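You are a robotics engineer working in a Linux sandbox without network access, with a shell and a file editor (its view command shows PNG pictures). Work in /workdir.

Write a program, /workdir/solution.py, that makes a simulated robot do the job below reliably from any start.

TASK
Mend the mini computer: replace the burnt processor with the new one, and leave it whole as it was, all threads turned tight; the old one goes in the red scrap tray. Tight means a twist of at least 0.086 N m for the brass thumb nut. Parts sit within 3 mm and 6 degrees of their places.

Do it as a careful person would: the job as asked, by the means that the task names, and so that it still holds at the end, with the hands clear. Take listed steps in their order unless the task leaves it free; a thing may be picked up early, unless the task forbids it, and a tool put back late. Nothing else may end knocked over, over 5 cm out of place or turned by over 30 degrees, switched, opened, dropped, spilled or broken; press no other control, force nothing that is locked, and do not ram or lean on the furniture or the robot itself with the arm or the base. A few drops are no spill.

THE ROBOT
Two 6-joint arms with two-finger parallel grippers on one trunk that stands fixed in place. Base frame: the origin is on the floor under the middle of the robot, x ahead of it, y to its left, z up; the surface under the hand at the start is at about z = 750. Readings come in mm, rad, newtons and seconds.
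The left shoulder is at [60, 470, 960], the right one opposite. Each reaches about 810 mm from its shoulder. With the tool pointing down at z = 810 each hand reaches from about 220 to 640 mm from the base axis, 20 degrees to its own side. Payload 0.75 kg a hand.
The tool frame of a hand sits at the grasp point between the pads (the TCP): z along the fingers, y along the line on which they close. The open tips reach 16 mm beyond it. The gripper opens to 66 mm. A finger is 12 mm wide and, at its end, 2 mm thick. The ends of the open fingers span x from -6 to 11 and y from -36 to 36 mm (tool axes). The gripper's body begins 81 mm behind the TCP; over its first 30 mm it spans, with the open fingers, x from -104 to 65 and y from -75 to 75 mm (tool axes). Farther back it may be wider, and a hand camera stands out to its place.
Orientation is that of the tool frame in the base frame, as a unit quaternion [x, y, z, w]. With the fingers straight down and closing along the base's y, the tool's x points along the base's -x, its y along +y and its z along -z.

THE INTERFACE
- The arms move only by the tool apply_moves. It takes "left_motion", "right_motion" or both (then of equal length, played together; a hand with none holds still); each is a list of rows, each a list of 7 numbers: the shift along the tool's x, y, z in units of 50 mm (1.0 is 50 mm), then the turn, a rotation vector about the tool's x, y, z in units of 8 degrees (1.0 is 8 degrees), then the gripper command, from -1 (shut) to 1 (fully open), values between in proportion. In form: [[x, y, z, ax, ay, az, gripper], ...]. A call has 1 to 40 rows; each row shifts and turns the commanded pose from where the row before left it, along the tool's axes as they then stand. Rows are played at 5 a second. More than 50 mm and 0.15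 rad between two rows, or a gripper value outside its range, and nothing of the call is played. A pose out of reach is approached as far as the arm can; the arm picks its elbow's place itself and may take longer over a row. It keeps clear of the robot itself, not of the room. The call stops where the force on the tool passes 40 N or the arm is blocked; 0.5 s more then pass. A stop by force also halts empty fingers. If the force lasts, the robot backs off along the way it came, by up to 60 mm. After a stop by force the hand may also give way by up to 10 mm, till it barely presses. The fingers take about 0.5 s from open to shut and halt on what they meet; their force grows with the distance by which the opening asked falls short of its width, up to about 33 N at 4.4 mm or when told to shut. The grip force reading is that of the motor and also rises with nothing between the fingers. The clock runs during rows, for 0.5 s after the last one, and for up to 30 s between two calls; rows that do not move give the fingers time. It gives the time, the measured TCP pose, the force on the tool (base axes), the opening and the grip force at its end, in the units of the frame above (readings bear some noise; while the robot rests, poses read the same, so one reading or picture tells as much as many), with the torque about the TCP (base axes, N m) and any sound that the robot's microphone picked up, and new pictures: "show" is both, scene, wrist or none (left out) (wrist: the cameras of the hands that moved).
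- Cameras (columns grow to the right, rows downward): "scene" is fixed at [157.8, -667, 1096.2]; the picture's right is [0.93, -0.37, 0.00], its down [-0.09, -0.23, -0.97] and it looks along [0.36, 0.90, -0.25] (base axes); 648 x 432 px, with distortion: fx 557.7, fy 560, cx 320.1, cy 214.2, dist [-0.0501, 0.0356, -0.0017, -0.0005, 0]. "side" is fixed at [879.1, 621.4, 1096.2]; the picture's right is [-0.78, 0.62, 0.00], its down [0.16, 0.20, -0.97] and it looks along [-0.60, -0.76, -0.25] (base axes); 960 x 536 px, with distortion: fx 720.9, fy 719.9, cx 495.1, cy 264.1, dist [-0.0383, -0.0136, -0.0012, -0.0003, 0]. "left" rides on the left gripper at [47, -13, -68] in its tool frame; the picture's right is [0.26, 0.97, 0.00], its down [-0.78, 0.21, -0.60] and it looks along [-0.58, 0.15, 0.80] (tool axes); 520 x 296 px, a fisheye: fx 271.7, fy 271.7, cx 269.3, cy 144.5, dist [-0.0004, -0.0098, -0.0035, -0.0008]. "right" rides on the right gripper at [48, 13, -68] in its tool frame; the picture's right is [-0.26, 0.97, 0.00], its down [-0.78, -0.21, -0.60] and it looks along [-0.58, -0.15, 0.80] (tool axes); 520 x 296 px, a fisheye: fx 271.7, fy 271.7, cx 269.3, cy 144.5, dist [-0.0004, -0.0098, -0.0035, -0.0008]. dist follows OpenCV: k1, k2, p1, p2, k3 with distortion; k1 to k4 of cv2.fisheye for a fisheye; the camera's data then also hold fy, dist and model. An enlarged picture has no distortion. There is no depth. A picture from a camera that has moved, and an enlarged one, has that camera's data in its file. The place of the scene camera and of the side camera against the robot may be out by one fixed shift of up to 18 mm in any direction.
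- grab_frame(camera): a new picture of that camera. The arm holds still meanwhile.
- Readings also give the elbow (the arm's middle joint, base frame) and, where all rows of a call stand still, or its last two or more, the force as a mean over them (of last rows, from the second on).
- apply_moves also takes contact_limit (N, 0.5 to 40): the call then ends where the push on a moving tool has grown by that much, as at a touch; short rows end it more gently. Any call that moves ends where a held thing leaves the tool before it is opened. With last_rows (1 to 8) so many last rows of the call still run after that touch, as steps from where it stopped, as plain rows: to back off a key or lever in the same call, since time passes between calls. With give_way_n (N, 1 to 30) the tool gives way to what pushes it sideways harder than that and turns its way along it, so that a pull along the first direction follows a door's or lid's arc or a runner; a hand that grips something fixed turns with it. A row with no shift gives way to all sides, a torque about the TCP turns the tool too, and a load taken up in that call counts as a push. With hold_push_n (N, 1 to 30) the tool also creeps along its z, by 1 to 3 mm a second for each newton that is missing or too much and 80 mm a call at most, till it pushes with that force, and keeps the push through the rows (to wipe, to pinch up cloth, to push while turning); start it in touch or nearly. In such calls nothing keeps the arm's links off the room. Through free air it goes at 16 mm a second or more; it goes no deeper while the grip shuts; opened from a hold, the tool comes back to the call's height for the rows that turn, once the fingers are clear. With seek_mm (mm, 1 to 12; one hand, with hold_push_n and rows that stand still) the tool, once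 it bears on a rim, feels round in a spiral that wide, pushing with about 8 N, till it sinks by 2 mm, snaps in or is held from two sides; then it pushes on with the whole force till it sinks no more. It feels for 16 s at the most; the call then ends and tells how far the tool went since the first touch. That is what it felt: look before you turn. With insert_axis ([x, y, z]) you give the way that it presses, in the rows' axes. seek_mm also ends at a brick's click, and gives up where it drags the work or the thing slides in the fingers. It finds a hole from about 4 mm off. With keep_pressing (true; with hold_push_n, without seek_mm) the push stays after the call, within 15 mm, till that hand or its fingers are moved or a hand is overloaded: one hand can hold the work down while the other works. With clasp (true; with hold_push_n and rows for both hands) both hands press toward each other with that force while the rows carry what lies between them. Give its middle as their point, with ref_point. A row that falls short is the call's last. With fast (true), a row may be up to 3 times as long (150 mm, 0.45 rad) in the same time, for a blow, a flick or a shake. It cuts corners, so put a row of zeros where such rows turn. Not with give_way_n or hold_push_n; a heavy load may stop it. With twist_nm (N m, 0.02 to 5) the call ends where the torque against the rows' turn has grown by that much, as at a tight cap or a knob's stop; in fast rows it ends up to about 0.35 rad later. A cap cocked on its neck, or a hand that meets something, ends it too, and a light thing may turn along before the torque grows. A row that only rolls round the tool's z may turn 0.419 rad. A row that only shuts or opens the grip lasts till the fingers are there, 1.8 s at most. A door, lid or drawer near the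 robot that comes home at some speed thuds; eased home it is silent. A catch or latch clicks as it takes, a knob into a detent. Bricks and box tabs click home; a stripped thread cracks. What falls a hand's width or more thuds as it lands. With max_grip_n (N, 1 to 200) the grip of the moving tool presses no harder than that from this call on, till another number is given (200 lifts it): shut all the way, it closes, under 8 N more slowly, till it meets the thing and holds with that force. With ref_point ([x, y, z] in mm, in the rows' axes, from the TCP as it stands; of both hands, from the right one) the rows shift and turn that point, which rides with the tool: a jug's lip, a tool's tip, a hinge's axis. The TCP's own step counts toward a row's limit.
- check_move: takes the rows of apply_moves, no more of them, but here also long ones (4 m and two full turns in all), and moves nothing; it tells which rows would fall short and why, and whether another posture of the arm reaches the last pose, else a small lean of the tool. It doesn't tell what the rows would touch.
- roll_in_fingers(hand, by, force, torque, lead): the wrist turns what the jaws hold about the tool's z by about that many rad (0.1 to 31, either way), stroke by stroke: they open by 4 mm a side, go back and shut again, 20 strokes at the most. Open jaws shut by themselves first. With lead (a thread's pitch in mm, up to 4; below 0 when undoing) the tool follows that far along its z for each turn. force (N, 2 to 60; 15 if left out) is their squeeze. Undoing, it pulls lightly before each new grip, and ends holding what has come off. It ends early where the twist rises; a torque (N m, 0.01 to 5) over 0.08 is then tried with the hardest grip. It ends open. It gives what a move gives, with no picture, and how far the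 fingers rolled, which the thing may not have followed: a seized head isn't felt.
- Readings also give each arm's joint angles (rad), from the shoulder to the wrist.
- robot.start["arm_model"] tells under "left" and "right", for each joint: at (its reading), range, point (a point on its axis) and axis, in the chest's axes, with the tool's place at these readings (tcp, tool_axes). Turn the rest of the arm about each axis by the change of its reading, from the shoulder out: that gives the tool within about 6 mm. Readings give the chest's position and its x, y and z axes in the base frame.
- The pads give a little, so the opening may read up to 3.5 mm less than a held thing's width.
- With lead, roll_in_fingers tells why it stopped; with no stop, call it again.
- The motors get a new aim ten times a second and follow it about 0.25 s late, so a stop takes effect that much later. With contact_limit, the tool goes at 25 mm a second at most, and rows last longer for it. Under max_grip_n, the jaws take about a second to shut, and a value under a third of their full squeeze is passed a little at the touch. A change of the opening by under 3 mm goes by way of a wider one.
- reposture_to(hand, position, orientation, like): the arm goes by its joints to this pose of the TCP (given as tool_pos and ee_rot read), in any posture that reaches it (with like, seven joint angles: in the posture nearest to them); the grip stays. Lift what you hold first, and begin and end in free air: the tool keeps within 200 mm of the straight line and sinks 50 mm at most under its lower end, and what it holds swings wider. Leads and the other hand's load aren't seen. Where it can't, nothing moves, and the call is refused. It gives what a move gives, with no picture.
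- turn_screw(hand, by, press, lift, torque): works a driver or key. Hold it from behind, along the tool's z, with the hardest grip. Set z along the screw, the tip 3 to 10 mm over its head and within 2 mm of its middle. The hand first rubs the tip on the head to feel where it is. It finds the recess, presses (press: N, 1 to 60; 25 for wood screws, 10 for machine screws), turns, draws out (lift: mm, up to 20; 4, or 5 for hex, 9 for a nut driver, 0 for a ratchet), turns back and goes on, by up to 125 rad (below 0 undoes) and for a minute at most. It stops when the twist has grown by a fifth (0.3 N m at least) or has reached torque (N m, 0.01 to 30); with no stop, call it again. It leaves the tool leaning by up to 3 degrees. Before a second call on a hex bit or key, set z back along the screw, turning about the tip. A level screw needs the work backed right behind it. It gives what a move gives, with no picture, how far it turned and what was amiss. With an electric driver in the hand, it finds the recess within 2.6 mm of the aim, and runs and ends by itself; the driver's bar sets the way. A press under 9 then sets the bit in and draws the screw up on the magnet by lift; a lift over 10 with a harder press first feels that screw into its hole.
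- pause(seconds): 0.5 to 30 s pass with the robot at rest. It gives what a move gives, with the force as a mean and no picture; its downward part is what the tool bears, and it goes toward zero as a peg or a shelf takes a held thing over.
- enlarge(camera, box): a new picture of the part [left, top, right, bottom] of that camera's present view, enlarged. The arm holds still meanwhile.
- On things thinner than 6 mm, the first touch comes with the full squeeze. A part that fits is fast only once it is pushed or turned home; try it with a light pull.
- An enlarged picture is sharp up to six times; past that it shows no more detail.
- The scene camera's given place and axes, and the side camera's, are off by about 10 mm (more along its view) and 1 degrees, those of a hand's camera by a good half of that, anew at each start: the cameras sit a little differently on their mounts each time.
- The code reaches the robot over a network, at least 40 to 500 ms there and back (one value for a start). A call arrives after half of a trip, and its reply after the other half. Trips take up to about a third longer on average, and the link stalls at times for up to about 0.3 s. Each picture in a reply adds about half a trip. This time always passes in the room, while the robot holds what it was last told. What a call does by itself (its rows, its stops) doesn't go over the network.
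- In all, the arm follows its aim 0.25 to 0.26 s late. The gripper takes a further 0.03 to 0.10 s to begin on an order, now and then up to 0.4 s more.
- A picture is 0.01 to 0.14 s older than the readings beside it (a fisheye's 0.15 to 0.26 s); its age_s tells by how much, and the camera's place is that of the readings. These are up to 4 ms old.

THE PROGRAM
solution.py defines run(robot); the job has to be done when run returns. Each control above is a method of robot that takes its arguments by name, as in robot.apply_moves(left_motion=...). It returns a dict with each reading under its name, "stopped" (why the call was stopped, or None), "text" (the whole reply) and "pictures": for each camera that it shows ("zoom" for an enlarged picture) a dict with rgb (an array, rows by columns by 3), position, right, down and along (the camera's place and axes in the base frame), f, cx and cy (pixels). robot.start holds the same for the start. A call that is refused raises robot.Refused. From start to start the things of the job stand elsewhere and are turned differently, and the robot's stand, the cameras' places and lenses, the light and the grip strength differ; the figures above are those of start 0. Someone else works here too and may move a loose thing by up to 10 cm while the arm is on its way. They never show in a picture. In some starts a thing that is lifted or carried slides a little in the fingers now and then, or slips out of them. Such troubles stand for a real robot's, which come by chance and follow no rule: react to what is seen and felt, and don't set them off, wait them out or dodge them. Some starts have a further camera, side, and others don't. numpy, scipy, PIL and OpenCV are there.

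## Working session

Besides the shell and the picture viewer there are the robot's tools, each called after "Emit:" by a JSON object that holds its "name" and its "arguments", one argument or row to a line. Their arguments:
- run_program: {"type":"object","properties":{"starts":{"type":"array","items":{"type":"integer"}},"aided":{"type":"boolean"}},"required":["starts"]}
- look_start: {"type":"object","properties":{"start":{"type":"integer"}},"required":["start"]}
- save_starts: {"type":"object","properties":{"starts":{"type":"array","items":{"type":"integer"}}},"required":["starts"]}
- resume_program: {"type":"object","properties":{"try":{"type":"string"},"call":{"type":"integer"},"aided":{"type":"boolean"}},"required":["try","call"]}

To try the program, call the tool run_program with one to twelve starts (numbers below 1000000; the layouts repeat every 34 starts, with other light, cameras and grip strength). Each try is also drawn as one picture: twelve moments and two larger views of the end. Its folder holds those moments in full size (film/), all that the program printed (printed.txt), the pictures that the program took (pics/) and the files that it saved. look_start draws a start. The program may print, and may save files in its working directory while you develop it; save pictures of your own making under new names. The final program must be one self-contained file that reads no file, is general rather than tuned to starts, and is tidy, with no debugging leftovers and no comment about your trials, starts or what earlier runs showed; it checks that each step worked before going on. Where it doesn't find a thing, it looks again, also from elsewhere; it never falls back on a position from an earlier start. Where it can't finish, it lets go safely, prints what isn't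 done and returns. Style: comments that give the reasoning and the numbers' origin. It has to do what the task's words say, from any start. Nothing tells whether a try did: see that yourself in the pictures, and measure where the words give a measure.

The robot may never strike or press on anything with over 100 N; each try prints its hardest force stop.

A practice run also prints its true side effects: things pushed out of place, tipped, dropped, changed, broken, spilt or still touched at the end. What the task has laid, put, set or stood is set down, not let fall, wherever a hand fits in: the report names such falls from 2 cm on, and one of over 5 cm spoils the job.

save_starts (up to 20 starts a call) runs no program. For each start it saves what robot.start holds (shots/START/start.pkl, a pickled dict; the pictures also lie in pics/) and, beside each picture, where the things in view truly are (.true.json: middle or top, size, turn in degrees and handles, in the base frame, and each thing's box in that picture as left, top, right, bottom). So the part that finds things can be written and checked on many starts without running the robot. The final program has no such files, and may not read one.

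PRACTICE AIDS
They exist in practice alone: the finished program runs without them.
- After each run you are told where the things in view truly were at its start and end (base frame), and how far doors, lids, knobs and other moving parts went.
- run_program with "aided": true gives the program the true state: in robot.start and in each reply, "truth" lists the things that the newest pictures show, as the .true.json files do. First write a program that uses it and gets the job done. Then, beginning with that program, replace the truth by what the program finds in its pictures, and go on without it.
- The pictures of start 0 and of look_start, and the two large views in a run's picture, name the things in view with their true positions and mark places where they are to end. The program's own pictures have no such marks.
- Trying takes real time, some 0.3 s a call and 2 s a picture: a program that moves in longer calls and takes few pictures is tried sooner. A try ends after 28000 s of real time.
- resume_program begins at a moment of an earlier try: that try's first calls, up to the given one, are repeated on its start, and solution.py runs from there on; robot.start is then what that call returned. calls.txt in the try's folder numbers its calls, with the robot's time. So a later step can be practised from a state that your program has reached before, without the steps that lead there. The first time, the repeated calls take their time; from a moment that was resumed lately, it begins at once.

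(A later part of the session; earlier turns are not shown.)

```bash
cd /workdir; sed -n 1,40p src/b_fit.py; cat src/e_things.py
```

```text
# ----------------------------------------------------------------------------
# Fitting a shape's edges to pictures
# ----------------------------------------------------------------------------

def twist_matrix(T):
    """Takes a small step in the axes of T to the same step in the axes that T is given in."""
    R, p = T[:3, :3], T[:3, 3]
    return np.block([[R, np.cross(p, R.T).T], [np.zeros((3, 3)), R]])


def spread(shift, angle, frame=None):
    """The covariance of a step from its standard deviations (mm, degrees) in the axes of frame."""
    C = np.diag(np.r_[np.broadcast_to(shift, 3), np.broadcast_to(angle, 3) * DEG] ** 2)
    if frame is not None:
        C = twist_matrix(frame) @ C @ twist_matrix(frame).T
    return C


class View:
    """A picture, the camera's pose in some frame, and what may hide edges: (shape, pose, swell) in that frame."""

    def __init__(self, picture, camera, hiders=()):
        self.picture, self.camera, self.hiders = picture, camera, list(hiders)

    def edges(self, shape, T, tags=None):
        """The edge points in sight: strokes, points, pixels, normals and the pixels' rates with a step of T."""
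        picture, eye = self.picture, self.camera[:3, 3]
        to_camera = inv(self.camera) @ T
        points, tangents, strokes = shape.edges(apply(inv(T), eye))
        pixels = picture.project(apply(to_camera, points))
        keep = picture.holds(pixels, 4)
        if tags is not None:
            keep &= np.array([tag in tags for tag in shape.tags])[strokes]
        for other, where, swell in [(shape, T, -0.05)] + self.hiders:
            keep[keep] = ~other.hides(apply(inv(where), eye), apply(inv(where) @ T, points[keep]), swell)
        points, tangents, strokes, pixels = points[keep], tangents[keep], strokes[keep], pixels[keep]
        rate = np.stack([picture.project(apply(to_camera, points + 0.01 * axis)) - pixels
                         for axis in np.eye(3)], -1) * 100


# ----------------------------------------------------------------------------
# The things of the job, and where they are believed to be
# ----------------------------------------------------------------------------

class Thing:
    """A thing lies on its own, or rides on a carrier: the computer or a hand."""

    def __init__(self, name, shape, size, period, alike=None):
        self.name, self.shape, self.size = name, shape, np.array(size, float)
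        self.period = period            # its outline is the same when turned by this
        self.alike = alike              # a turn that only a close look tells apart
        self.carrier = self.local = None
        self.doubt = 0.0                # how far from there it may have been moved
        self.home = None                # where it stood at first

    @property
    def known(self):
        return self.local is not None and (not isinstance(self.carrier, Thing) or self.carrier.known)

    @property
    def T(self):
        return self.local if self.carrier is None else self.carrier.T @ self.local

    @property
    def middle(self):
        return apply(self.T, (0, 0, self.size[2] / 2))

    def put(self, T, carrier=None):
        self.carrier, self.local = carrier, T if carrier is None else inv(carrier.T) @ T
        self.doubt = 0.0

    def box(self):
        """Points on the bottom and the top of the box round it."""
        points = patch(0, 0, *self.size[:2], 15)
        return np.vstack([np.c_[points, np.full(len(points), z)] for z in (0, self.size[2])])


class Part(Thing):
    """A part of the computer. It is gripped across its y.

    seat: its place in the computer.        grip: where the middle of the fingertips goes (x, z).
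    catch: the height over the seat at which it first meets its pins or guides.
    play: how far to the side it may then be.       stops: the height down to which it slides.
    """

    def __init__(self, name, shape, size, period, seat, grip, opening, catch, play, stops=0.0):
        super().__init__(name, shape, size, period)
        self.seat, self.grip, self.opening = flat(*seat), grip, opening
        self.catch, self.play, self.stops = catch, play, stops
        self.fast = False       # whether it has been put in and pressed or turned home

    @property
    def round(self):
        return self.period < 0.5

    def fits(self, gap, endwise=False):
        """Whether the fingers' opening tells that they hold it; their pads give by up to 3.5 mm."""
        return -3.6 < gap - self.size[2 if endwise else 1] < 1.2

    def holds(self):
        """All ways to grip it: a frame that the pads close on along its y, the width, depths for the fingertips, a cost."""
        length, width, height = self.size
        band = (height - self.grip[1]) / 2
        offsets = np.array([0] if self.round else [0, -0.2, 0.2, -0.35, 0.35]) * min(length, 100)
        for yaw in np.arange(0, 6.28, self.period):
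            for x in offsets:
                yield flat(0, 0, height - band, yaw) @ pose((x, 0, 0)), width, (band, 0.3 * band), abs(x) / 15
        # Standing on edge, it can be pinched by its faces.
        for yaw, x, side in itertools.product([0] if self.round else np.arange(0, 6.28, self.period), offsets[:3][-2:], (-1, 1)):
            yield flat(0, 0, height / 2, yaw) @ pose((x, max(width / 2 - 9, 0), 0), turn((side * np.pi / 2, 0, 0))), height, (4, 1), 4

    def other_ways(self, T, count=6):
        """Poses with the same middle as T that are easily taken for it; a nut's axis points in count directions."""
        if self.round:
            turns = [turn((0, 0, 2.4 * k)) @ turn((0, np.arccos(z), 0)) for k, z in enumerate(np.linspace(1, -1, count))]
        else:
            lying = turn((0, 0, np.arctan2(T[1, 0], T[0, 0])))
            turns = [R @ turn(quarter * np.pi / 2) for R in (T[:3, :3], lying) for quarter in np.diag([1, 0, 1])]
        middle = np.array([0, 0, self.size[2] / 2])
        return [pose(apply(T, middle) - R @ middle, R) for R in turns]


class Bench:
    """A map of where the bare wood of the bench has been seen."""

    PITCH = 4.0

    def __init__(self):
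        self.height = 750.0
        self.x, self.y = np.meshgrid(np.arange(160, 720, self.PITCH), np.arange(-400, 800, self.PITCH), indexing="ij")
        self.wood = np.zeros(self.x.shape, np.float32)
        self.edge = (0.0, 0.0)      # its near edge: x at y = 0, and the slope

    def note(self, view, anew=False):
        """One view of bare wood is proof, unless things may have been moved since (anew)."""
        seen = view.plan(view.picture.tint("wood"), self.x, self.y, self.height)
        seen[np.hypot(self.x - view.camera[0, 3], self.y - view.camera[1, 3]) > 400] = np.nan
        self.wood = np.where(np.isnan(seen), self.wood, seen) if anew else np.fmax(self.wood, seen)

    def under(self, thing, margin):
        local = apply(inv(level(thing.T)), np.stack([self.x, self.y, 0 * self.x], -1))
        return np.all(np.abs(local[..., :2]) < thing.size[:2] / 2 + margin, -1)

    def find_edge(self):
        """A wooden stool may stand before the bench: all that is nearer than its straight edge is ruled out."""
        wood = ndimage.uniform_filter(self.wood, 5) > 0.5
        columns = wood.any(0)
        x, y = self.x[wood.argmax(0), 0][columns], self.y[0, columns]
        slopes = np.linspace(-0.3, 0.3, 61)
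        offsets = x - slopes[:, None] * y
        votes = (np.abs(offsets[:, :, None] - offsets[:, None]) < 5).sum(2)
        slope, column = np.unravel_index(votes.argmax(), votes.shape)
        self.edge = (offsets[slope, column], slopes[slope])

    def from_edge(self, points):
        return points[..., 0] - self.edge[0] - self.edge[1] * points[..., 1]

    def room(self, obstacles):
        """A function that tells how far points are inside the bare bench (below 0: outside). Obstacles: (thing, margin)."""
        free = (ndimage.uniform_filter(self.wood, 3) > 0.5) & (self.from_edge(np.stack([self.x, self.y], -1)) > 0)
        for thing, margin in obstacles:
            free &= ~self.under(thing, margin)
        free = np.pad(free, 1)
        room = (ndimage.distance_transform_edt(free) - ndimage.distance_transform_edt(~free)) * self.PITCH

        def room_at(points):
            cells = np.round((points[..., :2] - (self.x[0, 0], self.y[0, 0])) / self.PITCH).astype(int) + 1
            return room[tuple(np.moveaxis(np.clip(cells, 0, np.array(room.shape) - 1), -1, 0))]

        return room_at


def stacked(layers):
    return np.vstack([np.c_[points, np.full(len(points), z)] for points, z in layers])


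# The undersides of the hand's camera and of the gripper's body, in the tool frame.
BODY = stacked([(patch(50, 0, 40, 70, 18), -55), (patch(-20, 0, 170, 150, 22), -81)])


def hand_points(opening):
    """Points on the hand, with the space between the fingers counted in."""
    return np.vstack([BODY, stacked((patch(TIP_X - 0.085 * back, 0, 10 + 0.56 * back, opening + 4 + 0.9 * back, 25), TIP - back)
                                    for back in (0, 12, 25, 50, 75))])


def finger_points(opening):
    """Points on each finger, close enough together that no post or wall slips between them."""
    return stacked((border(10 + 0.56 * back, 1.9 + 0.34 * back, 3 + back / 10)
                    + (TIP_X - 0.085 * back, side * (opening / 2 + 0.9 + 0.27 * back)), TIP - back)
                   for back in (0, 3, 7, 12, 18, 25, 33, 42, 52, 64) for side in (-1, 1))


class Scene:
    """The arms and the things, and the ways that lead over them."""

    def __init__(self, robot):
        self.robot, self.bench = robot, Bench()
        self.left, self.right = Arm(robot, "left"), Arm(robot, "right")
        self.computer = Thing("the computer", computer(), (*CASE, PIN_TOP), np.pi, np.pi)
        self.tray = Thing("the scrap tray", tray(), TRAY, np.pi, np.pi / 2)
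        self.bracket = Part("the fan bracket", bracket(), (162, 57, 14), np.pi, (0, 0, 57), (5, 6), 66, 6, 1.3)
        # A nut is gripped on the wrist's axis, and it rests on its thread until it is turned.
        self.nuts = [Part("a thumb nut", nut(), (17.5, 17.5, 11.6), 10 * DEG, (x, 0, 53), (-TIP_X + 0.5, 4.5), 28, 12.5, 1.0, 4.2)
                     for x in (-STUD_X, STUD_X)]
        # The bar is gripped off its middle, so that the camera sees both of its holes.
        self.bar = Part("the clamp bar", bar(), (108, 11.9, 6), np.pi, (0, 0, 47), (-10, 2), 26, 18.5, 1.1)
        self.sink = Part("the heat sink", sink(), (56, 56.1, 22), np.pi, (0, 0, 25), (0, 9), 66, 7, 1.8)
        self.old, self.new = (Part(f"the {which} processor", chip(which == "burnt"), (37.4, 37.4, 4.4), np.pi / 2, (0, 0, 21), (0, 0), 48, 2.5, 1.0)
                              for which in ("burnt", "new"))
        self.rest = Part("the chip rest", rest(), (60, 60, REST_HEIGHT + 4.4), np.pi / 2, (0, 0, 0), (0, 0), 66, 0, 0)
        for part in (self.bracket, *self.nuts, self.bar, self.sink, self.old):
            part.carrier, part.local = self.computer, part.seat
        self.new.carrier, self.new.local = self.rest, flat(0, 0, REST_HEIGHT)
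        self.things = [self.computer, self.bracket, *self.nuts, self.bar, self.sink, self.old, self.new, self.rest, self.tray]

    def load(self, arm):
        return next((thing for thing in self.things if thing.carrier is arm), None)

    def standing(self, *but):
        return [thing for thing in self.things if thing.known and thing.carrier is None and thing not in but]

    def others(self, *but):
        """All known things but these and what rides on them."""
        return [thing for thing in self.things if thing.known and not any(one and one in (thing, thing.carrier) for one in but)]

    def headroom(self, arm, T, floor, margin=15, gap=12, but=()):
        """How far the tool must rise from T for the hand and its load to pass gap above all within margin of them."""
        load = self.load(arm)
        points = hand_points(load.opening if load else arm.opening)
        if load:
            points = np.vstack([points, apply(load.local, load.box())])
        points = apply(T, points)
        rise = self.bench.height + floor - points[:, 2].min()
        for thing in self.others(load, *but):
            frame = inv(level(thing.T))
            local, own = apply(frame, points), apply(frame @ thing.T, thing.box())
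            sizes = [np.r_[2 * np.abs(own[:, :2]).max(0), own[:, 2].max()]]
            # The computer is high only along its middle.
            for size in ((*CASE, 32), (162, 57, PIN_TOP)) if thing is self.computer else sizes:
                over = np.all(np.abs(local[:, :2]) < np.array(size[:2]) / 2 + margin + thing.doubt, 1)
                if over.any():
                    rise = max(rise, size[2] + gap - local[over, 2].min())
        return rise

    def clearance(self, points, but):
        """For each set of points: how near it comes to the bench or to any thing but one."""
        distances = [thing.shape.distance(apply(inv(thing.T), points)) for thing in self.others(but)]
        return np.min([points[..., 2] - self.bench.height, *distances], 0).min(-1)

    def body_is_free(self, T, room):
        """Whether the hand's body stays off the bench, and comes low only where that is bare. room: see Bench.room."""
        points = apply(T, BODY)
        heights = points[:, 2] - self.bench.height
        return heights.min() > 5 and np.all(room(points[heights < 35]) > -10)

    def travel(self, arm, goal, speed=190):
        """Up, over and down to the goal, swinging round the shoulder. A load is carried low, so that it can't fall far."""
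        end = arm.joints_for(goal)
        if end is None:
            raise Trouble(f"the {arm.side} arm can't reach {goal[:3, 3].round()}")
        start, distance = arm.T, np.linalg.norm(goal[:2, 3] - arm.T[:2, 3])
        count = int(max(distance / 15, np.abs(end - arm.q).max() / 0.1)) + 2
        poses = [arm.chain.forward(q + arm.offsets)[0] for q in np.linspace(arm.q, end, count)]
        for T, share in zip(poses, np.linspace(0, 1, count)):
            T[2, 3] = min(start[2, 3] + share * (goal[2, 3] - start[2, 3]), T[2, 3])
            floor = 22 if self.load(arm) else min(40 + 0.7 * distance * min(share, 1 - share), PIN_TOP + 15)
            T[2, 3] += max(0, self.headroom(arm, T, floor))
        heights = np.array([T[2, 3] for T in poses])
        apart = np.abs(np.arange(count) - np.arange(count)[:, None]) * max(distance / count, 5)
        for T, height in zip(poses, (heights - 0.7 * apart).max(1)):
            T[2, 3] = height
            inward = 8 * unit(arm.chain.shoulder[:2] - T[:2, 3])
            while arm.distance(T[:3, 3]) > 450 and arm.joints_for(raised(T, 3)) is None:
                T[:2, 3] += inward      # higher up the arm doesn't reach as far
        arm.move(*poses, goal, speed=speed)

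    def withdraw(self, arm):
        """Up and to its own side, out of the other arm's way."""
        self.travel(arm, pointing_down((340, 0.9 * arm.chain.shoulder[1], self.bench.height + 270)), 260)
```

```bash
cd /workdir; cat src/f_looking.py
```

```text
# ----------------------------------------------------------------------------
# Looking with a hand's camera
# ----------------------------------------------------------------------------

SURE = 0.56     # share of a shape's edges found: a right fit finds 0.7 or more, a wrong one under 0.45


class Looking(Scene):
    def view(self, arm, point=None, half=148):
        """An enlarged picture round a point, or of all that shows between the fingers."""
        middle = np.array([arm.lens.width, arm.lens.height]) / 2
        pixel = middle if point is None else arm.lens.project(apply(inv(arm.camera), point))
        pixel = np.clip(pixel, half, 2 * middle - half)
        box = [int(x) for x in (*(pixel - half), *(pixel + half))]
        picture = Picture(self.robot.enlarge(camera=arm.side, box=box)["pictures"]["zoom"], arm.cast)
        return View(picture, arm.camera, [(fingers(arm.gap), arm.T, 1.0)])

    def overview(self, arm):
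        picture = Picture(self.robot.grab_frame(camera=arm.side)["pictures"][arm.side], arm.cast)
        return View(picture, arm.camera, [(fingers(arm.gap), arm.T, 1.0)])

    def behind(self, view, *but):
        """The view, with all known things but these as hiding what lies behind them."""
        hiders = [(thing.shape, thing.T, 0.5) for thing in self.others(*but) if not thing.doubt]
        return View(view.picture, view.camera, view.hiders + hiders)

    def whole(self, thing, but=()):
        """A thing's shape together with what rides on it."""
        shape = copy.deepcopy(thing.shape)
        for part in self.things:
            if part.carrier is thing and not part.doubt:
                shape.add(part.shape, part.local, () if part in but else ("plate", "fan", "block", "substrate", "lid"))
        return shape

    def fit(self, view, thing, T, shift, angle, but=()):
        """Fits a thing to a view near T; shift (mm) and angle (degrees) tell how near."""
        fit = locate([self.behind(view, thing)], self.whole(thing, but), T, spread(shift, angle))
        fit.good = fit.score > SURE and fit.count >= 40
        return fit

    def spot(self, view, thing, but=()):
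        """Fits a thing near its last pose, and keeps the result if it is good. What it rests on tells how it can lie."""
        if isinstance(thing.carrier, Arm) and abs(thing.local[1, 2]) < 0.7:
            # Flat pads leave a thing free only to slide and to swing between them.
            up = unit(thing.local[:3, 2] * (1, 0, 1))
            across = np.array([0, np.copysign(1, thing.local[1, 1]), 0])
            held, tip = pose(thing.local[:3, 3] * (1, 0, 1), np.c_[np.cross(across, up), across, up]), pose((0, 0, TIP - 3))
            guesses = [(thing.carrier.T @ held, (2.5, 0.4, 2.5), (0.7, 5, 0.5))]
            guesses += [(thing.carrier.T @ nudge(tip, (0, 0, 0, 0, swing * DEG, 0)) @ inv(tip) @ held, (6, 1, 6), (3, 12, 2))
                        for swing in (0, 25, -25, 50, -50)]
        elif tilt_of(thing.T) > 6 * DEG:
            guesses = [(thing.T, 1.5, 2), (thing.T, 4, 9)]
        elif thing.carrier is self.computer:
            guesses = [(self.computer.T @ level(thing.local), (1, 1, 1.2), (1, 1, 1.5)), (thing.T, 3.5, 6)]
        else:
            guesses = [(level(thing.T), (3, 3, 1.5), (0.6, 0.6, 2)), (thing.T, (7, 7, 4), (3, 3, 6))]
        for guess in guesses:
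            fit = self.fit(view, thing, *guess, but)
            if fit.good:
                thing.put(fit.T, thing.carrier)
                return True
        return False

    def see(self, arm, *things):
        """Looks at things close to the hand, and tells whether all of them were where they were expected."""
        view = self.view(arm)
        if things[0].carrier is self.computer:
            things = (self.computer, *things)
        return all([self.spot(view, thing, things) for thing in things])

    def marked_corner(self, view, part):
        """Which corner of a processor (0 to 3) bears the yellow triangle, or None if that doesn't show clearly."""
        yellow = []
        for quarter in range(4):
            points = apply(part.T @ flat(0, 0, 4.4, quarter * np.pi / 2), np.c_[MARK, np.zeros(len(MARK))])
            pixels = view.picture.project(apply(inv(view.camera), points))
            yellow.append(-np.median(view.picture.sample(pixels[None], view.picture.shades()[1] - view.picture.shades()[2] / 2)))
        second, first = np.sort(yellow)[-2:]
        return int(np.argmax(yellow)) if first - second > 0.15 else None

    def viewpoint(self, arm, point, distance, swing=0.0, pitch=0.0):
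        """A tool pose whose camera has the point that far away, just above the fingertips in its picture."""
        way = distance * unit(np.array([10, 0, TIP]) - arm.eye[:3, 3])
        for lean in np.arange(0, 70, 5) * DEG:      # the farther the point, the more the hand leans out
            T = arm.leaning(pointing_down(point, arm.bearing(point) + swing, pitch), lean) @ pose(-arm.eye[:3, 3] - way)
            T = raised(T, max(0, self.headroom(arm, T, 45, margin=15 + (FULL_OPENING - arm.opening) / 2, gap=20)))
            if arm.distance(T[:3, 3]) > 240 and arm.joints_for(raised(T, 15)) is not None:
                return T
        raise Trouble(f"the {arm.side} hand can't get a view of {np.round(point)}")

    def gaze(self, arm, *aim):
        """Takes the camera to a viewpoint. Empty fingers open wide there, to free its view."""
        self.travel(arm, self.viewpoint(arm, *aim), 260)
        if self.load(arm) is None and arm.opening < FULL_OPENING:
            arm.grip(FULL_OPENING)

    def learn_eye(self, arm):
        """The camera sits differently on its mount each time: the fingers, whose shape is known, tell how."""
        for opening in (50, 40, 58):
            arm.grip(opening)
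            x = int(arm.lens.project(apply(inv(arm.eye), (TIP_X, 0, TIP)))[0])
            zoom = self.robot.enlarge(camera=arm.side, box=[x - 150, 10, x + 150, arm.lens.height])
            view = View(Picture(zoom["pictures"]["zoom"]), arm.eye)
            fit = locate([view], fingers(opening), np.eye(4), spread((6, 6, 11), 0.6, arm.eye))
            if fit.score > SURE:
                arm.eye = inv(fit.T) @ arm.eye
                break
            arm.move(pose((0, 0.1 * arm.chain.shoulder[1], 0)) @ arm.T)     # against another background
        else:
            raise Trouble(f"the {arm.side} camera doesn't show the fingers")
        # The fingers are a colourless grey, so their shade in the first picture is the camera's colour cast.
        pixels = patch(arm.lens.width / 2, arm.lens.height / 2, arm.lens.width - 9, arm.lens.height - 9, 6)
        grey = fingers(FULL_OPENING).hides(arm.eye[:3, 3], apply(arm.eye, 200 * arm.lens.rays(pixels)), -2)
        arm.cast = np.array([np.median(arm.lens.sample(pixels[None, grey], shade)) for shade in arm.lens.shades()[:2]])
        arm.opening = FULL_OPENING

    def calibrate(self, arm, doubt, anchored=False):
        """Finds the joints' zero errors (doubt: their size in degrees) from five views of the level computer.

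        With anchored, the computer keeps the place that the other arm has found, so both arms agree on it.
        """
        start, first, sights = arm.offsets, level(self.computer.T), []
        hold = np.array([3, 3, 1, DEG] if anchored else [100, 100, 2, 1])

        def errors(x):
            misses = [gap_between(arm.chain.forward(q + x[:6])[0], nudge(first, np.r_[x[6:9], 0, 0, x[9]]) @ inv(seen))
                      / np.repeat([1, 0.25 * DEG], 3) for q, seen in sights]       # what one view is good for
            return np.concatenate([(x[:6] - start) / (doubt * DEG), x[6:] / hold, *misses])

        for distance, swing, pitch in ((290, 0, 0), (230, 50, 10), (230, -55, -12), (180, 0, -15), (170, -10, 12), (210, 25, 0), (210, -25, 0)):
            self.gaze(arm, self.computer.middle, distance, swing * DEG, pitch * DEG)
            off = doubt / 1.3 if not sights else 1 if len(sights) == 1 else 0.6
            fit = self.fit(self.view(arm, self.computer.middle), self.computer, self.computer.T, off * np.array([7, 7, 4]), off * np.array([1.3, 1.3, 2]))
            if not fit.good:
                self.find(arm, self.computer)
                first, sights = level(self.computer.T), []
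                continue
            sights.append((arm.q, inv(arm.T) @ fit.T))
            x = least_squares(errors, np.r_[arm.offsets, np.zeros(4)], x_scale="jac").x
            arm.offsets = x[:6]
            self.computer.put(nudge(first, np.r_[x[6:9], 0, 0, x[9]]))
            if len(sights) == 5:
                break
        if len(sights) < 4 or errors(x)[10:].std() > 1.2:
            raise Trouble(f"the {arm.side} hand's views of the computer don't agree")
        self.bench.height = self.computer.T[2, 3]

    def hunt(self, arm, view, thing, centre, reach, doubt=1.0, least=0.45):
        """Seeks a thing in a view by its colours, and makes sure of it by its edges."""
        base = self.bench.height + (REST_HEIGHT / 2 if thing is self.new else 0)
        spots = self.whole(thing).top_spots()
        if thing is not self.new:
            around = border(*thing.size[:2] + 22, 10)
            spots.append(("wood", np.c_[around, np.zeros(len(around))]))
        for T, _ in search(self.behind(view, thing), spots, base, centre, reach, thing.size[0], thing.period, least):
            if thing.known:
                T = T @ flat(0, 0, 0, thing.period * round(wrap(yaw_of(thing.T) - yaw_of(T)) / thing.period))
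            middle = apply(T, (0, 0, thing.size[2] / 2))
            half = np.clip(0.9 * arm.lens.f[0] * thing.size[0] / np.linalg.norm(middle - view.camera[:3, 3]), 40, 148)
            close = self.view(arm, middle, half)
            turns = (0, thing.alike) if thing.alike else (0,)
            fits = [self.fit(close, thing, T @ flat(0, 0, 0, yaw), doubt * np.array([4, 4, 5]), (doubt, doubt, 5)) for yaw in turns]
            fit = max(fits, key=lambda fit: fit.score)
            if fit.good and fit.score > 0.65:
                thing.put(fit.T)
                return True
        return False

    def find(self, arm, thing, doubt=1.0):
        """Looks for a thing on the bench: round its last place, then all over the arm's side."""
        small = thing.size[1] < 58
        places = [(x, np.sign(arm.chain.shoulder[1]) * y) for y in (70, 250, -60, 430) for x in (420, 330, 510)]
        if thing.known:
            places = [thing.T[:2, 3] + step for step in [(0, 0), *polygon(0, 0, 95, 6)]] + places
        for place in places:
            try:
                self.gaze(arm, np.r_[place, self.bench.height], 260 if small else 370, 0, 10 * DEG)
            except Trouble:
                continue
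            if self.hunt(arm, self.view(arm) if small else self.overview(arm), thing, place, 170 if small else 280, doubt):
                return
        raise Trouble(f"{thing.name} is nowhere to be seen")

    def survey(self, arm):
        """Finds the chip rest and the tray, and maps the bare bench."""
        x, y = self.computer.T[:2, 3]
        views = []
        for place in ((x - 90, y - 90), (x - 90, y + 170), (x + 40, y + 120), (460, 450), (330, 480)):
            self.gaze(arm, np.r_[place, self.bench.height], 380, 0, 20 * DEG)
            views.append(self.overview(arm))
            for thing in (self.rest, self.tray):
                if not thing.known:
                    self.hunt(arm, views[-1], thing, place, 260, least=0.78)
        if not self.rest.known:
            self.find(arm, self.rest)
        for view in views:
            self.bench.note(view)
        for thing in self.standing():
            self.bench.wood[self.bench.under(thing, 14)] = 1        # with the strip that it hides or shades
        self.bench.find_edge()

    def steady_views(self, arm, point, distance, angles):
        """Views of a point by (swing, pitch). Where one shows the computer, that tells its pose better than the joints do."""
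        views = []
        for swing, pitch in angles:
            with contextlib.suppress(Trouble):
                self.gaze(arm, point, distance, swing * DEG, pitch * DEG)
                view = self.view(arm)
                fit = self.fit(view, self.computer, self.computer.T, (3, 3, 1.5), (0.6, 0.6, 2))
                shift = self.computer.T @ inv(fit.T) if fit.good and fit.count > 250 else np.eye(4)
                views.append(View(view.picture, shift @ view.camera, [(shape, shift @ T, swell) for shape, T, swell in view.hiders]))
        return views

    def over_case(self, points):
        return np.all(np.abs(apply(inv(self.computer.T), points)[..., :2]) < CASE / 2 + 5, -1)

    def strewn(self, part, place, count=30000):
        """Random turns and middles for a part that has fallen near the place, onto the bench or onto the computer."""
        random = np.random.default_rng(0)
        middles = np.c_[place[:2] + random.uniform(-120, 120, (count, 2)), np.full(count, self.bench.height)]
        most = (np.pi, np.arcsin(min(1, 65 / part.size[0])), np.pi / 2 if part.size[0] > 50 else np.pi)
        angles = random.uniform(-1, 1, (count, 3)) * most
        angles[:, 1:] *= random.choice([0, 0.5, 1], (count, 1))
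        R = Rotation.from_euler("ZYX", angles).as_matrix()
        middles[:, 2] += self.over_case(middles) * random.uniform(14, 65, count) + np.abs(R[:, 2]) @ part.size / 2
        return R, middles

    def candidates(self, views, part, place):
        """Fits of a fallen part near the place, the best first. Its pins or guides may have caught it, too."""
        twins = [(thing.shape, thing.T, 1.5) for thing in self.others(part) if np.all(thing.size == part.size)]
        clues = [Clues(View(view.picture, view.camera, view.hiders + twins), part.shape, part.size) for view in views]
        starts = breed(clues, *self.strewn(part, place), lambda middles: self.clearance(middles[:, None], part) > 0)
        starts += [T for start in starts[:1] + starts[4:6] for T in part.other_ways(start)]
        starts.append(self.computer.T @ raised(part.seat, part.stops))
        views = [self.behind(view, part) for view in views]
        fits = [refine(views, part.shape, T, T, spread(3, 8), 2.5) for T in starts]
        return [fit for fit in ranked(fits, clues) if fit.score > 0.42]

    def examine(self, arm, part):
        """Looks at what may be the part from three sides, slantwise, and tries all the ways that it can lie there."""
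        views = self.steady_views(arm, part.middle, 150 + part.size[0] / 2, ((70, -8), (0, -5), (-70, -8)))
        if len(views) < 2:
            return False
        clues = [Clues(view, part.shape, part.size) for view in views]
        views = [self.behind(view, part) for view in views]
        if part.round:
            fits = [refine(views, part.shape, T, T, spread(3, 12), 2.5) for T in [part.T, *part.other_ways(part.T, 40)]]
        else:
            fits = [locate(views, part.shape, T, spread(4, 6), budget=8000) for T in part.other_ways(part.T)]
            fits += [locate(views[::-1], part.shape, fit.T, spread(4, 8)) for fit in ranked(fits, clues)[:2]]
        fits = ranked(fits, clues)
        if not fits or fits[0].score < SURE or fits[0].count < 120:
            return False
        part.put(fits[0].T)
        return True

    def seek(self, arm, part):
        """Finds a part that may lie anyhow: round where it was last, then farther and farther from there."""
        last = part.T
        steps = [(0, 0), (0, 0), *polygon(0, 0, 160, 6), *polygon(0, 0, 300, 10)]
        tried = []
        for count, step in enumerate(steps):
            place = np.r_[last[:2, 3] + step, self.bench.height + 20]
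            if self.bench.from_edge(place) < 0:
                continue
            part.put(last)
            part.doubt = 60
            angles = ((-110, -10), (-35, 5), (35, 5), (110, -10)) if count == 1 else ((-70, -8), (0, 10), (70, -8))
            views = self.steady_views(arm, place, 250, angles)
            fits = self.candidates(views, part, place) if len(views) > 1 else []
            for fit in fits:
                if sum(k == count for k, _ in tried) == 2:
                    break
                if any(np.linalg.norm(fit.T[:3, 3] - T[:3, 3]) < (20 if k == count else 5 * (count > 1)) for k, T in tried):
                    continue
                tried.append((count, fit.T))
                part.put(fit.T)
                part.doubt = 25
                if self.examine(arm, part):
                    return self.adopt(part, last)
        part.put(last)
        part.doubt = 60
        raise Lost(f"{part.name} is nowhere to be seen")

    def refind(self, arm, thing):
        """Looks at where a thing should be, and seeks it if it isn't there."""
        for swing in () if thing.doubt else (0, 0.6):
            self.gaze(arm, thing.middle, 150 + thing.size[0] / 2, swing)
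            view = self.view(arm)
            if thing.carrier is self.computer:
                self.spot(view, self.computer, [thing])
            if self.spot(view, thing):
                return
        if thing not in (self.computer, self.rest, self.tray):
            return self.seek(arm, thing)
        thing.doubt = 110       # someone may have moved it by 10 cm
        self.find(arm, thing)

    def adopt(self, part, last):
        """Of the poses that look the same, a found part gets the one nearest to its last. The bar is alike on both faces."""
        T = part.T
        if part is self.bar and T[2, 2] < 0:
            T = T @ pose((0, 0, 5.8), turn((np.pi, 0, 0)))
        T = max((T @ flat(0, 0, 0, yaw) for yaw in np.arange(0, 6.28, part.period)), key=lambda T: T[:3, 0] @ last[:3, 0])
        part.put(T, self.computer if self.over_case(part.middle) else None)
```

```bash
cd /workdir; cat src/g_planning.py src/h_handling.py
```

```text
# ----------------------------------------------------------------------------
# Choosing places
# ----------------------------------------------------------------------------

REACH = 585.0       # from the shoulder, fingers straight down and high enough to carry a part over the posts
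MOST_PITCH = 40 * DEG       # with the fingertips on the bench, the gripper's body then just clears it


def tipped(lean):
    """A tool that stands on its fingertips at the origin, leaning so that they point away from the robot."""
    return pointing_down((0, 0, 0), 0, -lean) @ pose((-TIP_X, 0, -TIP))


def placed(points, x, y, yaw):
    """The points of a thing (n by 2) for each of many poses."""
    c, s = np.cos(yaw)[:, None], np.sin(yaw)[:, None]
    return np.stack([x[:, None] + c * points[:, 0] - s * points[:, 1], y[:, None] + s * points[:, 0] + c * points[:, 1]], -1)


class Planning(Looking):
    def stud_reach(self, x, y, yaw):
        studs = placed(np.array([(-STUD_X, 0), (STUD_X, 0)]), *np.atleast_1d(x, y, yaw))
        return self.left.distance(studs).max(1)

    def slide_goal(self, cost, but=()):
        """The pose that the computer can be slid to in a straight line, at the least cost(x, y, yaw) and well clear of all."""
        room = self.bench.room([(thing, 14 if thing is self.rest else 0) for thing in self.standing(self.computer, *but)])
        start = np.array(place_of(self.computer.T))
        shifts = np.arange(-240, 241, 6.0)
        steps = np.stack(np.meshgrid(shifts, shifts, np.arange(-90, 91, 6) * DEG), -1).reshape(-1, 3)
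        costs = cost(*(start + steps).T)
        cheap = np.argsort(costs)[:20000]
        steps, costs, outline = steps[cheap], costs[cheap], border(*CASE, 17)
        clearance = np.array([room(placed(outline, *(start + share * steps).T)).min(1) for share in np.linspace(0, 1, 8)])
        best = np.argmin(costs + 0.6 * (np.maximum(14 - clearance, 0) ** 2).sum(0))
        if clearance[:, best].min() < min(0, clearance[0, best] - 4):
            return self.computer.T
        x, y, yaw = start + steps[best]
        return flat(x, y, self.bench.height, yaw)

    def work_place(self, but=()):
        """Nuts can be turned only with the fingers straight down; turning drags the computer by up to 15 mm."""
        x0, y0, yaw0 = place_of(self.computer.T)
        return self.slide_goal(lambda x, y, yaw: np.hypot(x - x0, y - y0) + 70 * np.abs(yaw - yaw0)
                               + 4 * np.maximum(self.stud_reach(x, y, yaw) - (REACH - 30), 0), but)

    def footing(self, part):
        """The level frame, in the tool's, on which the held part will stand: as upright as the hand's body lets it be."""
        box, up = apply(part.local, part.box()), part.local[:3, 2]
        axis, askew = unit(np.cross((0, 0, -1), up)), np.arccos(np.clip(-up[2], -1, 1))
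        for lean in np.minimum(askew, np.arange(50, -1, -5) * DEG):
            R = turn((lean - askew) * axis) @ part.local[:3, :3]
            if (BODY @ R)[:, 2].min() > (box @ R)[:, 2].min() + 7:
                break
        return pose(R @ (*(box @ R)[:, :2].mean(0), (box @ R)[:, 2].min()), R)

    def bare_places(self, arm, part, twists, cost):
        """Level poses for the held part with bare bench round it and the fingers, the cheapest by cost(places) first."""
        room = self.bench.room([(thing, 18 if thing is self.computer else 8) for thing in self.standing(part)])
        places = patch(456, 228, 352, 1056, 8)
        costs = cost(places) + np.maximum(80 - self.bench.from_edge(places), 0)     # near the edge, what falls may be lost
        fine = np.isfinite(costs) & (room(places) > 0)
        (x, y), costs = np.repeat(places[fine], len(twists), 0).T, np.repeat(costs[fine], len(twists))
        twist = np.tile(twists, fine.sum())
        yaw = np.arctan2(y - arm.chain.shoulder[1], x - arm.chain.shoulder[0]) + twist - heading(inv(self.footing(part)))
        clearance = room(placed(patch(0, 0, max(part.size[0], 26), part.opening + 10, 14), x, y, yaw)).min(1)
        for k in np.argsort(costs + 25 * np.abs(twist) - 3 * np.minimum(clearance, 22)):
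            if clearance[k] >= 6:
                yield flat(x[k], y[k], self.bench.height, yaw[k])

    def holding(self, arm, part, place):
        """The tool pose that sets the held part on the place.

        Beyond REACH the burnt processor may be tipped onto its near edge: at 25 degrees its middle is 8 mm up.
        """
        upright = place @ inv(self.footing(part))
        for lean in np.arange(0, 26 if part is self.old else 1, 5) * DEG:
            T = arm.leaning(upright, lean)
            box = apply(T @ part.local, part.box())
            T[:3, 3] += place[:3, 3] - (*box[:, :2].mean(0), box[:, 2].min())
            if arm.reaches(T, 45):
                return T
        raise Trouble(f"the {arm.side} arm can't reach the place for {part.name}")

    def first_fit(self, arm, part, places):
        room = self.bench.room([])
        for place, _ in zip(places, range(3000)):
            with contextlib.suppress(Trouble):
                T = self.holding(arm, part, place)
                if self.body_is_free(T, room) and self.headroom(arm, T, -99, margin=5, gap=4) <= 0:
                    return place
        raise Trouble(f"there is no room to set {part.name} down")

    def parking(self, arm, part, goal=None):
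        """A place near the computer, but off its way to the goal, and off the ways back to where things stood."""
        ways = [(self.computer, self.computer.home if goal is None else goal, 120)]
        if part is not self.rest:
            ways.append((self.rest, self.rest.home, 45))

        def cost(places):
            apart = [np.linalg.norm(places[:, None] - np.linspace(thing.T[:2, 3], end[:2, 3], 5), axis=-1).min(1) - size
                     for thing, end, size in ways]
            reach = arm.distance(places)
            fine = (reach > 280) & (reach < REACH - 25) & (np.min(apart, 0) > part.size[0] / 2)
            return np.where(fine, apart[0] + 0.3 * reach, np.inf)

        return self.first_fit(arm, part, self.bare_places(arm, part, np.arange(-80, 81, 20) * DEG, cost))

    def homing(self, arm, part):
        """The bare place next to where the part stood, turned as it was."""
        twist = arm.twist(level(part.home) @ inv(self.footing(part)))
        places = self.bare_places(arm, part, [twist], lambda places: 5 * np.linalg.norm(places - part.home[:2, 3], axis=1))
        return self.first_fit(arm, part, places)

    def hand_over(self, arm, part):
        """A place that both arms reach with as little lean as can be."""
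        def cost(places):
            reach = np.maximum(self.left.distance(places), self.right.distance(places))
            return np.where(reach < REACH + 90, 2 * np.maximum(reach, REACH - 20), np.inf)

        return self.first_fit(arm, part, self.bare_places(arm, part, np.arange(-30, 31, 15) * DEG, cost))

    def grip_among(self, arm, thing, grips, places, lift=30, spare=0):
        """Of the grips (lists for ever more lean), the one with the least twist that has reach and room at all places."""
        def works(grip):
            return (all(arm.reaches(T @ grip, lift, spare) for T in places)
                    and self.headroom(arm, thing.T @ grip, -99, 1, 1, but=(thing, thing.carrier, self.rest)) <= 0)

        for choice in grips:
            good = list(filter(works, choice))
            if good:
                return min(good, key=lambda grip: max(abs(arm.twist(T @ grip)) for T in places))
        return None

    def any_grip(self, arm, part):
        """For a part that lies anyhow: the grip and the opening that best avoid all else and let it be set upright."""
        choices = []
        for frame, width, depths, cost in part.holds():
            frame = part.T @ frame
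            across = frame[:3, 1]
            if abs(across[2]) > 0.8 or width < part.size[1] and frame[2, 3] < part.middle[2] - 3:
                continue
            down = unit(across * across[2] - (0, 0, 1))
            for pitch, depth in itertools.product(np.linspace(-1, 1, 7) * MOST_PITCH, depths):
                R = np.c_[np.cross(across, down), across, down] @ turn((0, pitch, 0))
                T = pose(frame[:3, 3], R) @ pose((-TIP_X, 0, depth - TIP))
                askew = np.arccos(np.clip(-R[:, 2] @ part.T[:3, 2], -1, 1))
                more = 12 * max(askew - MOST_PITCH, 0) + 2 * askew + abs(pitch) + 2 * abs(across[2]) + 0.3 * abs(arm.twist(T))
                choices += [(cost + more - depth / 4 - spare / 8, T, min(width + spare, FULL_OPENING)) for spare in (10, 5)]
        costs, tools, openings = (np.array(column) for column in zip(*choices))
        for opening in set(openings):
            # The fingertips may just touch what lies under them.
            points = np.array([apply(backed(T, 2), finger_points(opening)) for T in tools[openings == opening]])
            clearance = self.clearance(points, part)
            costs[openings == opening] += np.where(clearance > -2, 2 * np.maximum(2 - clearance, 0) ** 2, np.inf)
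        room = self.bench.room([])
        for k in np.argsort(costs)[:np.isfinite(costs).sum()]:
            T = tools[k]
            way = np.vstack([apply(raised(backed(T, 50), height), finger_points(openings[k])) for height in (0, 12, 24)])
            if (self.body_is_free(T, room) and self.clearance(apply(T, BODY), part) > 5 and self.clearance(way, part) > 1
                    and arm.reaches(T, 40, 6) and arm.reaches(backed(T, 55), 10, 6)):
                return inv(part.T) @ T, openings[k]
        raise Trouble(f"the {arm.side} hand can't get at {part.name}")


# ----------------------------------------------------------------------------
# Taking, putting, sliding and screwing
# ----------------------------------------------------------------------------

STROKE = 2.7        # the wrist rolls to 3.05 rad either way
WALL = 3.2
TWIST = 0.13        # N m: half as much again as is asked for, and half of what makes the fingers slip


class Handling(Planning):
    def seat_of(self, part, height=0.0):
        return self.computer.T @ raised(part.seat, height)

    def misfit(self, part):
        """How far the part lies beside its seat (at its worst corner), how high above it, and how tilted."""
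        T = inv(self.seat_of(part)) @ part.T
        corners = np.zeros((1, 3)) if part.round else np.c_[rectangle(0, 0, *part.size[:2] * 0.85), np.zeros(4)]
        return np.linalg.norm((apply(T, corners) - corners)[:, :2], axis=1).max(), T[2, 3], tilt_of(T)

    def sits(self, part):
        """Whether a part is in its seat; a nut counts from where it rests on its thread."""
        if part.carrier is not self.computer:
            return False
        beside, height, tilt = self.misfit(part)
        return beside < 2.4 and height < part.stops + (2.5 if part.round else 1.6) and tilt < (10 if part.round else 4) * DEG

    def stands(self, part):
        """Whether a part is upright on the bench, or on the chip rest."""
        upright = tilt_of(part.T) < (10 if part.round else 5) * DEG
        return upright and (part.carrier is self.rest or part.carrier is None and part.T[2, 3] < self.bench.height + 14)

    def check(self, arm, *things):
        if not self.see(arm, *things):
            raise Trouble(f"{things[-1].name} isn't seen where it should be")

    def approach(self, arm, thing, grip, clear, beside, far=22):
        """Brings the open fingers to just before the grip (a tool pose in the thing's frame); from clear back they touch nothing."""
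        self.travel(arm, backed(thing.T @ grip, clear + far))
        self.check(arm, thing)
        for _ in range(3):
            arm.settle(backed(thing.T @ grip, clear + 4), beside, 3)
            self.check(arm, thing)
            if np.hypot(*gap_between(thing.T @ grip, arm.T)[:2]) < beside + 0.3:
                break

    def usual_grip(self, arm, part):
        """Across a part's y, from the side that suits the wrist both here and at the seat. None where that won't do."""
        if not (self.sits(part) or self.stands(part)):
            return None
        # In the socket the fingertips have to land on its ledge, which ends 2.8 mm beyond the processor.
        arm.opening = 42 if part in (self.old, self.new) and self.sits(part) else part.opening
        scrap = part is self.old and part.carrier is None
        grips = [[flat(0, 0, 0, yaw) @ pose((part.grip[0], 0, part.grip[1] + 4 * np.sin(lean))) @ tipped(lean)
                  for yaw in np.arange(0, 6.28, part.period if part.round or scrap else np.pi)]
                 for lean in np.arange(0, 21 if scrap else 1, 5) * DEG]
        places = [part.T] if part.round or part in (self.old, self.rest) else [part.T, self.seat_of(part)]
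        return self.grip_among(arm, part, grips, places)

    def take(self, arm, part):
        """Grips a part, however it lies, and lifts it clear of its pins or guides."""
        thin, inside = part in (self.old, self.new), part.carrier is self.computer
        grip = self.usual_grip(arm, part)
        usual = grip is not None
        if not usual:
            grip, arm.opening = self.any_grip(arm, part)
        snug = arm.opening < part.size[1] + 6
        clear, far = (part.size[2] - part.grip[1], 22) if usual else (14, 36)
        self.approach(arm, part, grip, clear, 1.2 if snug else 1.6, far)
        goal = part.T @ grip
        if usual and part.grip[1] == 0 and (inside or part.T[2, 3] < self.bench.height + REST_HEIGHT / 2):
            arm.bear_down(goal)         # it is only 4 mm thick: the fingertips go right down to what it lies on
        else:
            arm.settle(raised(goal, -0.3), 2, 1.1 if thin or not usual else 1.8, touching=True)
        if gap_between(arm.T, goal)[2] > 2.6:
            raise Trouble(f"the fingers didn't get down beside {part.name}")
        arm.grip(0)
        if not part.fits(arm.gap, abs(grip[2, 1]) > 0.7):
            raise Trouble(f"the fingers didn't close on {part.name}")
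        part.put(part.T, arm)
        part.fast = False
        if inside and not usual and part.size[0] < 50:
            arm.move(backed(arm.T, 45), speed=30, touching=True)        # something may overhang it
        else:
            arm.move(raised(arm.T, part.catch + 7 if inside else 12), speed=25, touching=True)
        self.check(arm, part)

    def let_go(self, arm, part, carrier):
        part.put(part.T, carrier)
        arm.grip(part.opening)
        arm.move(backed(arm.T, part.size[2] - part.grip[1] + 15), speed=50)
        if not self.see(arm, part):
            self.refind(arm, part)

    def set_down(self, arm, part, choose):
        """Sets the held part down at choose(arm, part), asked again once the place has been seen from close by."""
        place = choose(arm, part)
        for _ in range(4):
            self.travel(arm, raised(self.holding(arm, part, place), 26))
            view = self.view(arm)
            seen = self.spot(view, part)
            if seen:
                self.bench.note(self.behind(view), anew=True)
            if self.bench.room([])(apply(place @ inv(self.footing(part)) @ part.local, part.box())).min() > 0:
                break
            place = choose(arm, part)
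        self.lower(arm, part, place, seen)

    def lower(self, arm, part, place, seen=True):
        """A part that isn't seen in the fingers has swung in them: it is lowered until it bears, however high that is."""
        goal = self.holding(arm, part, place)
        for height in (0,) if seen else (18, 9, 0):
            arm.move(raised(goal, height + 5), speed=60, touching=not seen)
            above = arm.bear_down(raised(goal, height))
            if above > (-2 if height else -99):
                break
        if seen and above > 6:
            self.bench.wood[self.bench.under(part, 10)] = 0
            raise Trouble(f"something is in the way of {part.name}")
        if tilt_of(part.T) < 40 * DEG:
            part.put(flat(*part.T[:2, 3], min(part.T[2, 3], place[2, 3] + 1), yaw_of(part.T)), arm)
        self.let_go(arm, part, None)

    def park(self, arm, part):
        """Stands a part on the bench. A nut that lies upside down is turned in two goes."""
        for _ in range(4):
            if part.carrier is not arm:
                self.take(arm, part)
            self.set_down(arm, part, self.parking)
            if self.stands(part):
                return
        raise Trouble(f"{part.name} doesn't stay upright")

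    def insert(self, arm, part):
        """Lines the held part up over its seat by eye, and lowers it. It goes on only if it is seen to have entered."""
        def tool(height):
            if part.local[2, 2] > -np.cos(12 * DEG):
                raise Trouble(f"{part.name} hangs askew in the fingers")
            if not part.round:
                return self.seat_of(part, height) @ inv(part.local)
            T = self.seat_of(part, height)
            return T @ flat(0, 0, 0, -arm.twist(T @ inv(part.local))) @ inv(part.local)

        self.travel(arm, tool(part.catch + 14))
        self.check(arm, self.computer, part)
        clicks = arm.clicks
        for _ in range(12):
            arm.settle(tool(part.catch + 4), 0.8 * part.play, 2)
            self.check(arm, self.computer, part)
            if self.misfit(part)[0] > part.play:
                continue
            arm.move(tool(part.catch - 4), speed=20, touching=True)
            self.check(arm, self.computer, part)
            beside, height, _ = self.misfit(part)
            if beside < part.play + 0.5 and height < max(part.catch - 1.2, 1.5):
                break
            arm.move(raised(arm.T, 8), speed=30)
        else:
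            raise Trouble(f"{part.name} doesn't go onto its seat")
        # The bracket is fast only once it has been pressed home, which is heard.
        for depth in (3, 6, 10, 14, None):
            if self.misfit(part)[1] < part.stops + 1.3 and (part is not self.bracket or arm.clicks > clicks):
                part.fast = not part.round
                return
            if depth is None:
                raise Trouble(f"{part.name} doesn't go all the way down")
            arm.move(tool(part.stops - depth), speed=20, touching=True)
            self.check(arm, self.computer, part)

    def wall_grip(self, arm, goal):
        """A grip on a long wall of the case, between the sockets and a corner, and how far toward the goal it serves."""
        start = level(self.computer.T)
        sites = [flat(a * 63, b * (CASE[1] - WALL) / 2, BOARD) for a, b in CORNERS]
        grips = [[site @ flat(0, 0, 4 * np.sin(lean), yaw) @ tipped(lean) for site in sites for yaw in (0, np.pi)]
                 for lean in np.arange(0, 31, 5) * DEG]
        for share in (1, 0.7, 0.4):
            way = [between(start, goal, part) for part in np.linspace(0, share, 4)]
            near = [[grip for grip in choice if max(abs(arm.twist(T @ grip)) for T in way) < 2.2] for choice in grips]
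            grip = self.grip_among(arm, self.computer, near, way, 75, 8)
            if grip is not None:
                return grip, way[-1]
        raise Trouble("the computer is out of reach")

    def slide(self, goal):
        """Draws the computer over the bench by its wall."""
        arm, computer = self.left, self.computer
        arm.opening = 14
        grip, goal = self.wall_grip(arm, goal)
        self.approach(arm, computer, grip, RIM - BOARD, 1.8)
        if arm.bear_down(computer.T @ grip) > 3:
            raise Trouble("the fingers didn't get down beside the case's wall")
        arm.grip(0)
        if not 0.8 < arm.gap < WALL + 1:
            raise Trouble("the fingers didn't close on the case's wall")
        start, held, sink = level(computer.T), inv(arm.T) @ computer.T, 1.5
        goal[:2, 3] += 4 * unit(goal[:2, 3] - start[:2, 3])     # its drag holds the arm back by about this
        count = 1 + int(np.linalg.norm(gap_between(start, goal) / np.repeat([30, 12 * DEG], 3)))
        try:
            # The arm's sag changes on the way, and would lift the fingers off the wall: each leg makes up for the last.
            for share in np.arange(1, count + 1) / count:
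                T = between(start, goal, share) @ inv(held)
                arm.move(raised(T, -sink), speed=45, touching=True)
                sink = np.clip(sink + arm.T[2, 3] - T[2, 3] - 0.5, -3, 9)
        finally:
            computer.put(flat(*(arm.T @ held)[:2, 3], self.bench.height, yaw_of(arm.T @ held)))
        arm.grip(14)
        arm.move(raised(arm.T, 43), speed=60)
        self.check(arm, computer)

    def grip_nut(self, arm, nut, roll):
        """With the fingers open round a nut: rolls to the start of a stroke, centres the wrist's axis on it, and grips."""
        arm.insist(arm.roll(roll))
        self.check(arm, nut)
        goal = self.computer.T @ pointing_down(nut.local[:3, 3] + (0, 0, nut.grip[1] + TIP), heading(inv(self.computer.T) @ arm.T))
        off = arm.T[:3, 3] - goal[:3, 3]
        if np.hypot(*off[:2]) > 1.0 or abs(off[2]) > 1.6:
            arm.settle(goal, 1.0, 1.6, tries=4)
        arm.grip(0)
        if not nut.fits(arm.gap):
            raise Trouble("the fingers didn't close on the thumb nut")

    def around_nut(self, arm, nut):
        grip = self.usual_grip(arm, nut)
        if grip is None:
            raise Trouble("the thumb nut is out of reach")
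        self.approach(arm, nut, grip, nut.size[2] - nut.grip[1], 1.6)
        arm.settle(nut.T @ grip, 2, 1.6, touching=True)

    def comes_off(self, arm, nut):
        """Tries the gripped nut with a short lift. If the thread still holds it, the hand goes down again."""
        low = arm.T
        nut.put(nut.T, arm)
        try:
            arm.move(raised(low, 6), speed=20, touching=True)
            if self.see(arm, self.computer, nut) and self.misfit(nut)[1] > nut.stops + 2:
                return True
            arm.move(low, speed=20, touching=True)
        except Trouble:
            pass
        nut.put(self.seat_of(nut, nut.stops), self.computer)
        return False

    def unscrew(self, arm, nut):
        """Turns a nut off its stud, and ends holding it. A stroke raises it by 0.6 mm."""
        self.around_nut(arm, nut)
        for _ in range(14):
            self.grip_nut(arm, nut, STROKE)
            nut.fast = False
            nearly_free = self.misfit(nut)[1] > nut.stops - 0.5
            arm.insist(arm.roll(-STROKE))
            if nearly_free and self.comes_off(arm, nut):
                return arm.move(raised(arm.T, nut.catch), speed=25, touching=True)
            arm.grip(nut.opening)
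        raise Trouble("the thumb nut doesn't come off")

    def screw_down(self, arm, nut, stops):
        """With the fingers open round a nut on its stud: turns it until the twist has ended so many strokes in a row."""
        count = strokes_low = 0
        for _ in range(18):
            self.grip_nut(arm, nut, -STROKE)
            low = self.misfit(nut)[1] < 2.6
            strokes_low += low
            # Six strokes are more than the last 2.6 mm take: by then it is a weak grip that slips before the twist is there.
            stopped = arm.roll(STROKE, twist_nm=TWIST if strokes_low <= 6 else 0.1)
            arm.grip(nut.opening)
            felt = low and "torque" in (stopped or "")
            count = count + 1 if felt and arm.rolled < 1.5 - STROKE else int(felt)
            if count == stops:
                return
        raise Trouble("the thumb nut doesn't get tight")

    def ease_off(self, arm, nut):
        """The bar rocks on the heat sink, so a nut that is alone on it goes 4 rad too deep: this turns it back by that."""
        self.grip_nut(arm, nut, STROKE)
        arm.roll(STROKE - 4)
        arm.grip(nut.opening)

    def leave_nut(self, arm, nut):
        arm.move(raised(arm.T, 22), speed=50)
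        self.check(arm, nut)
```

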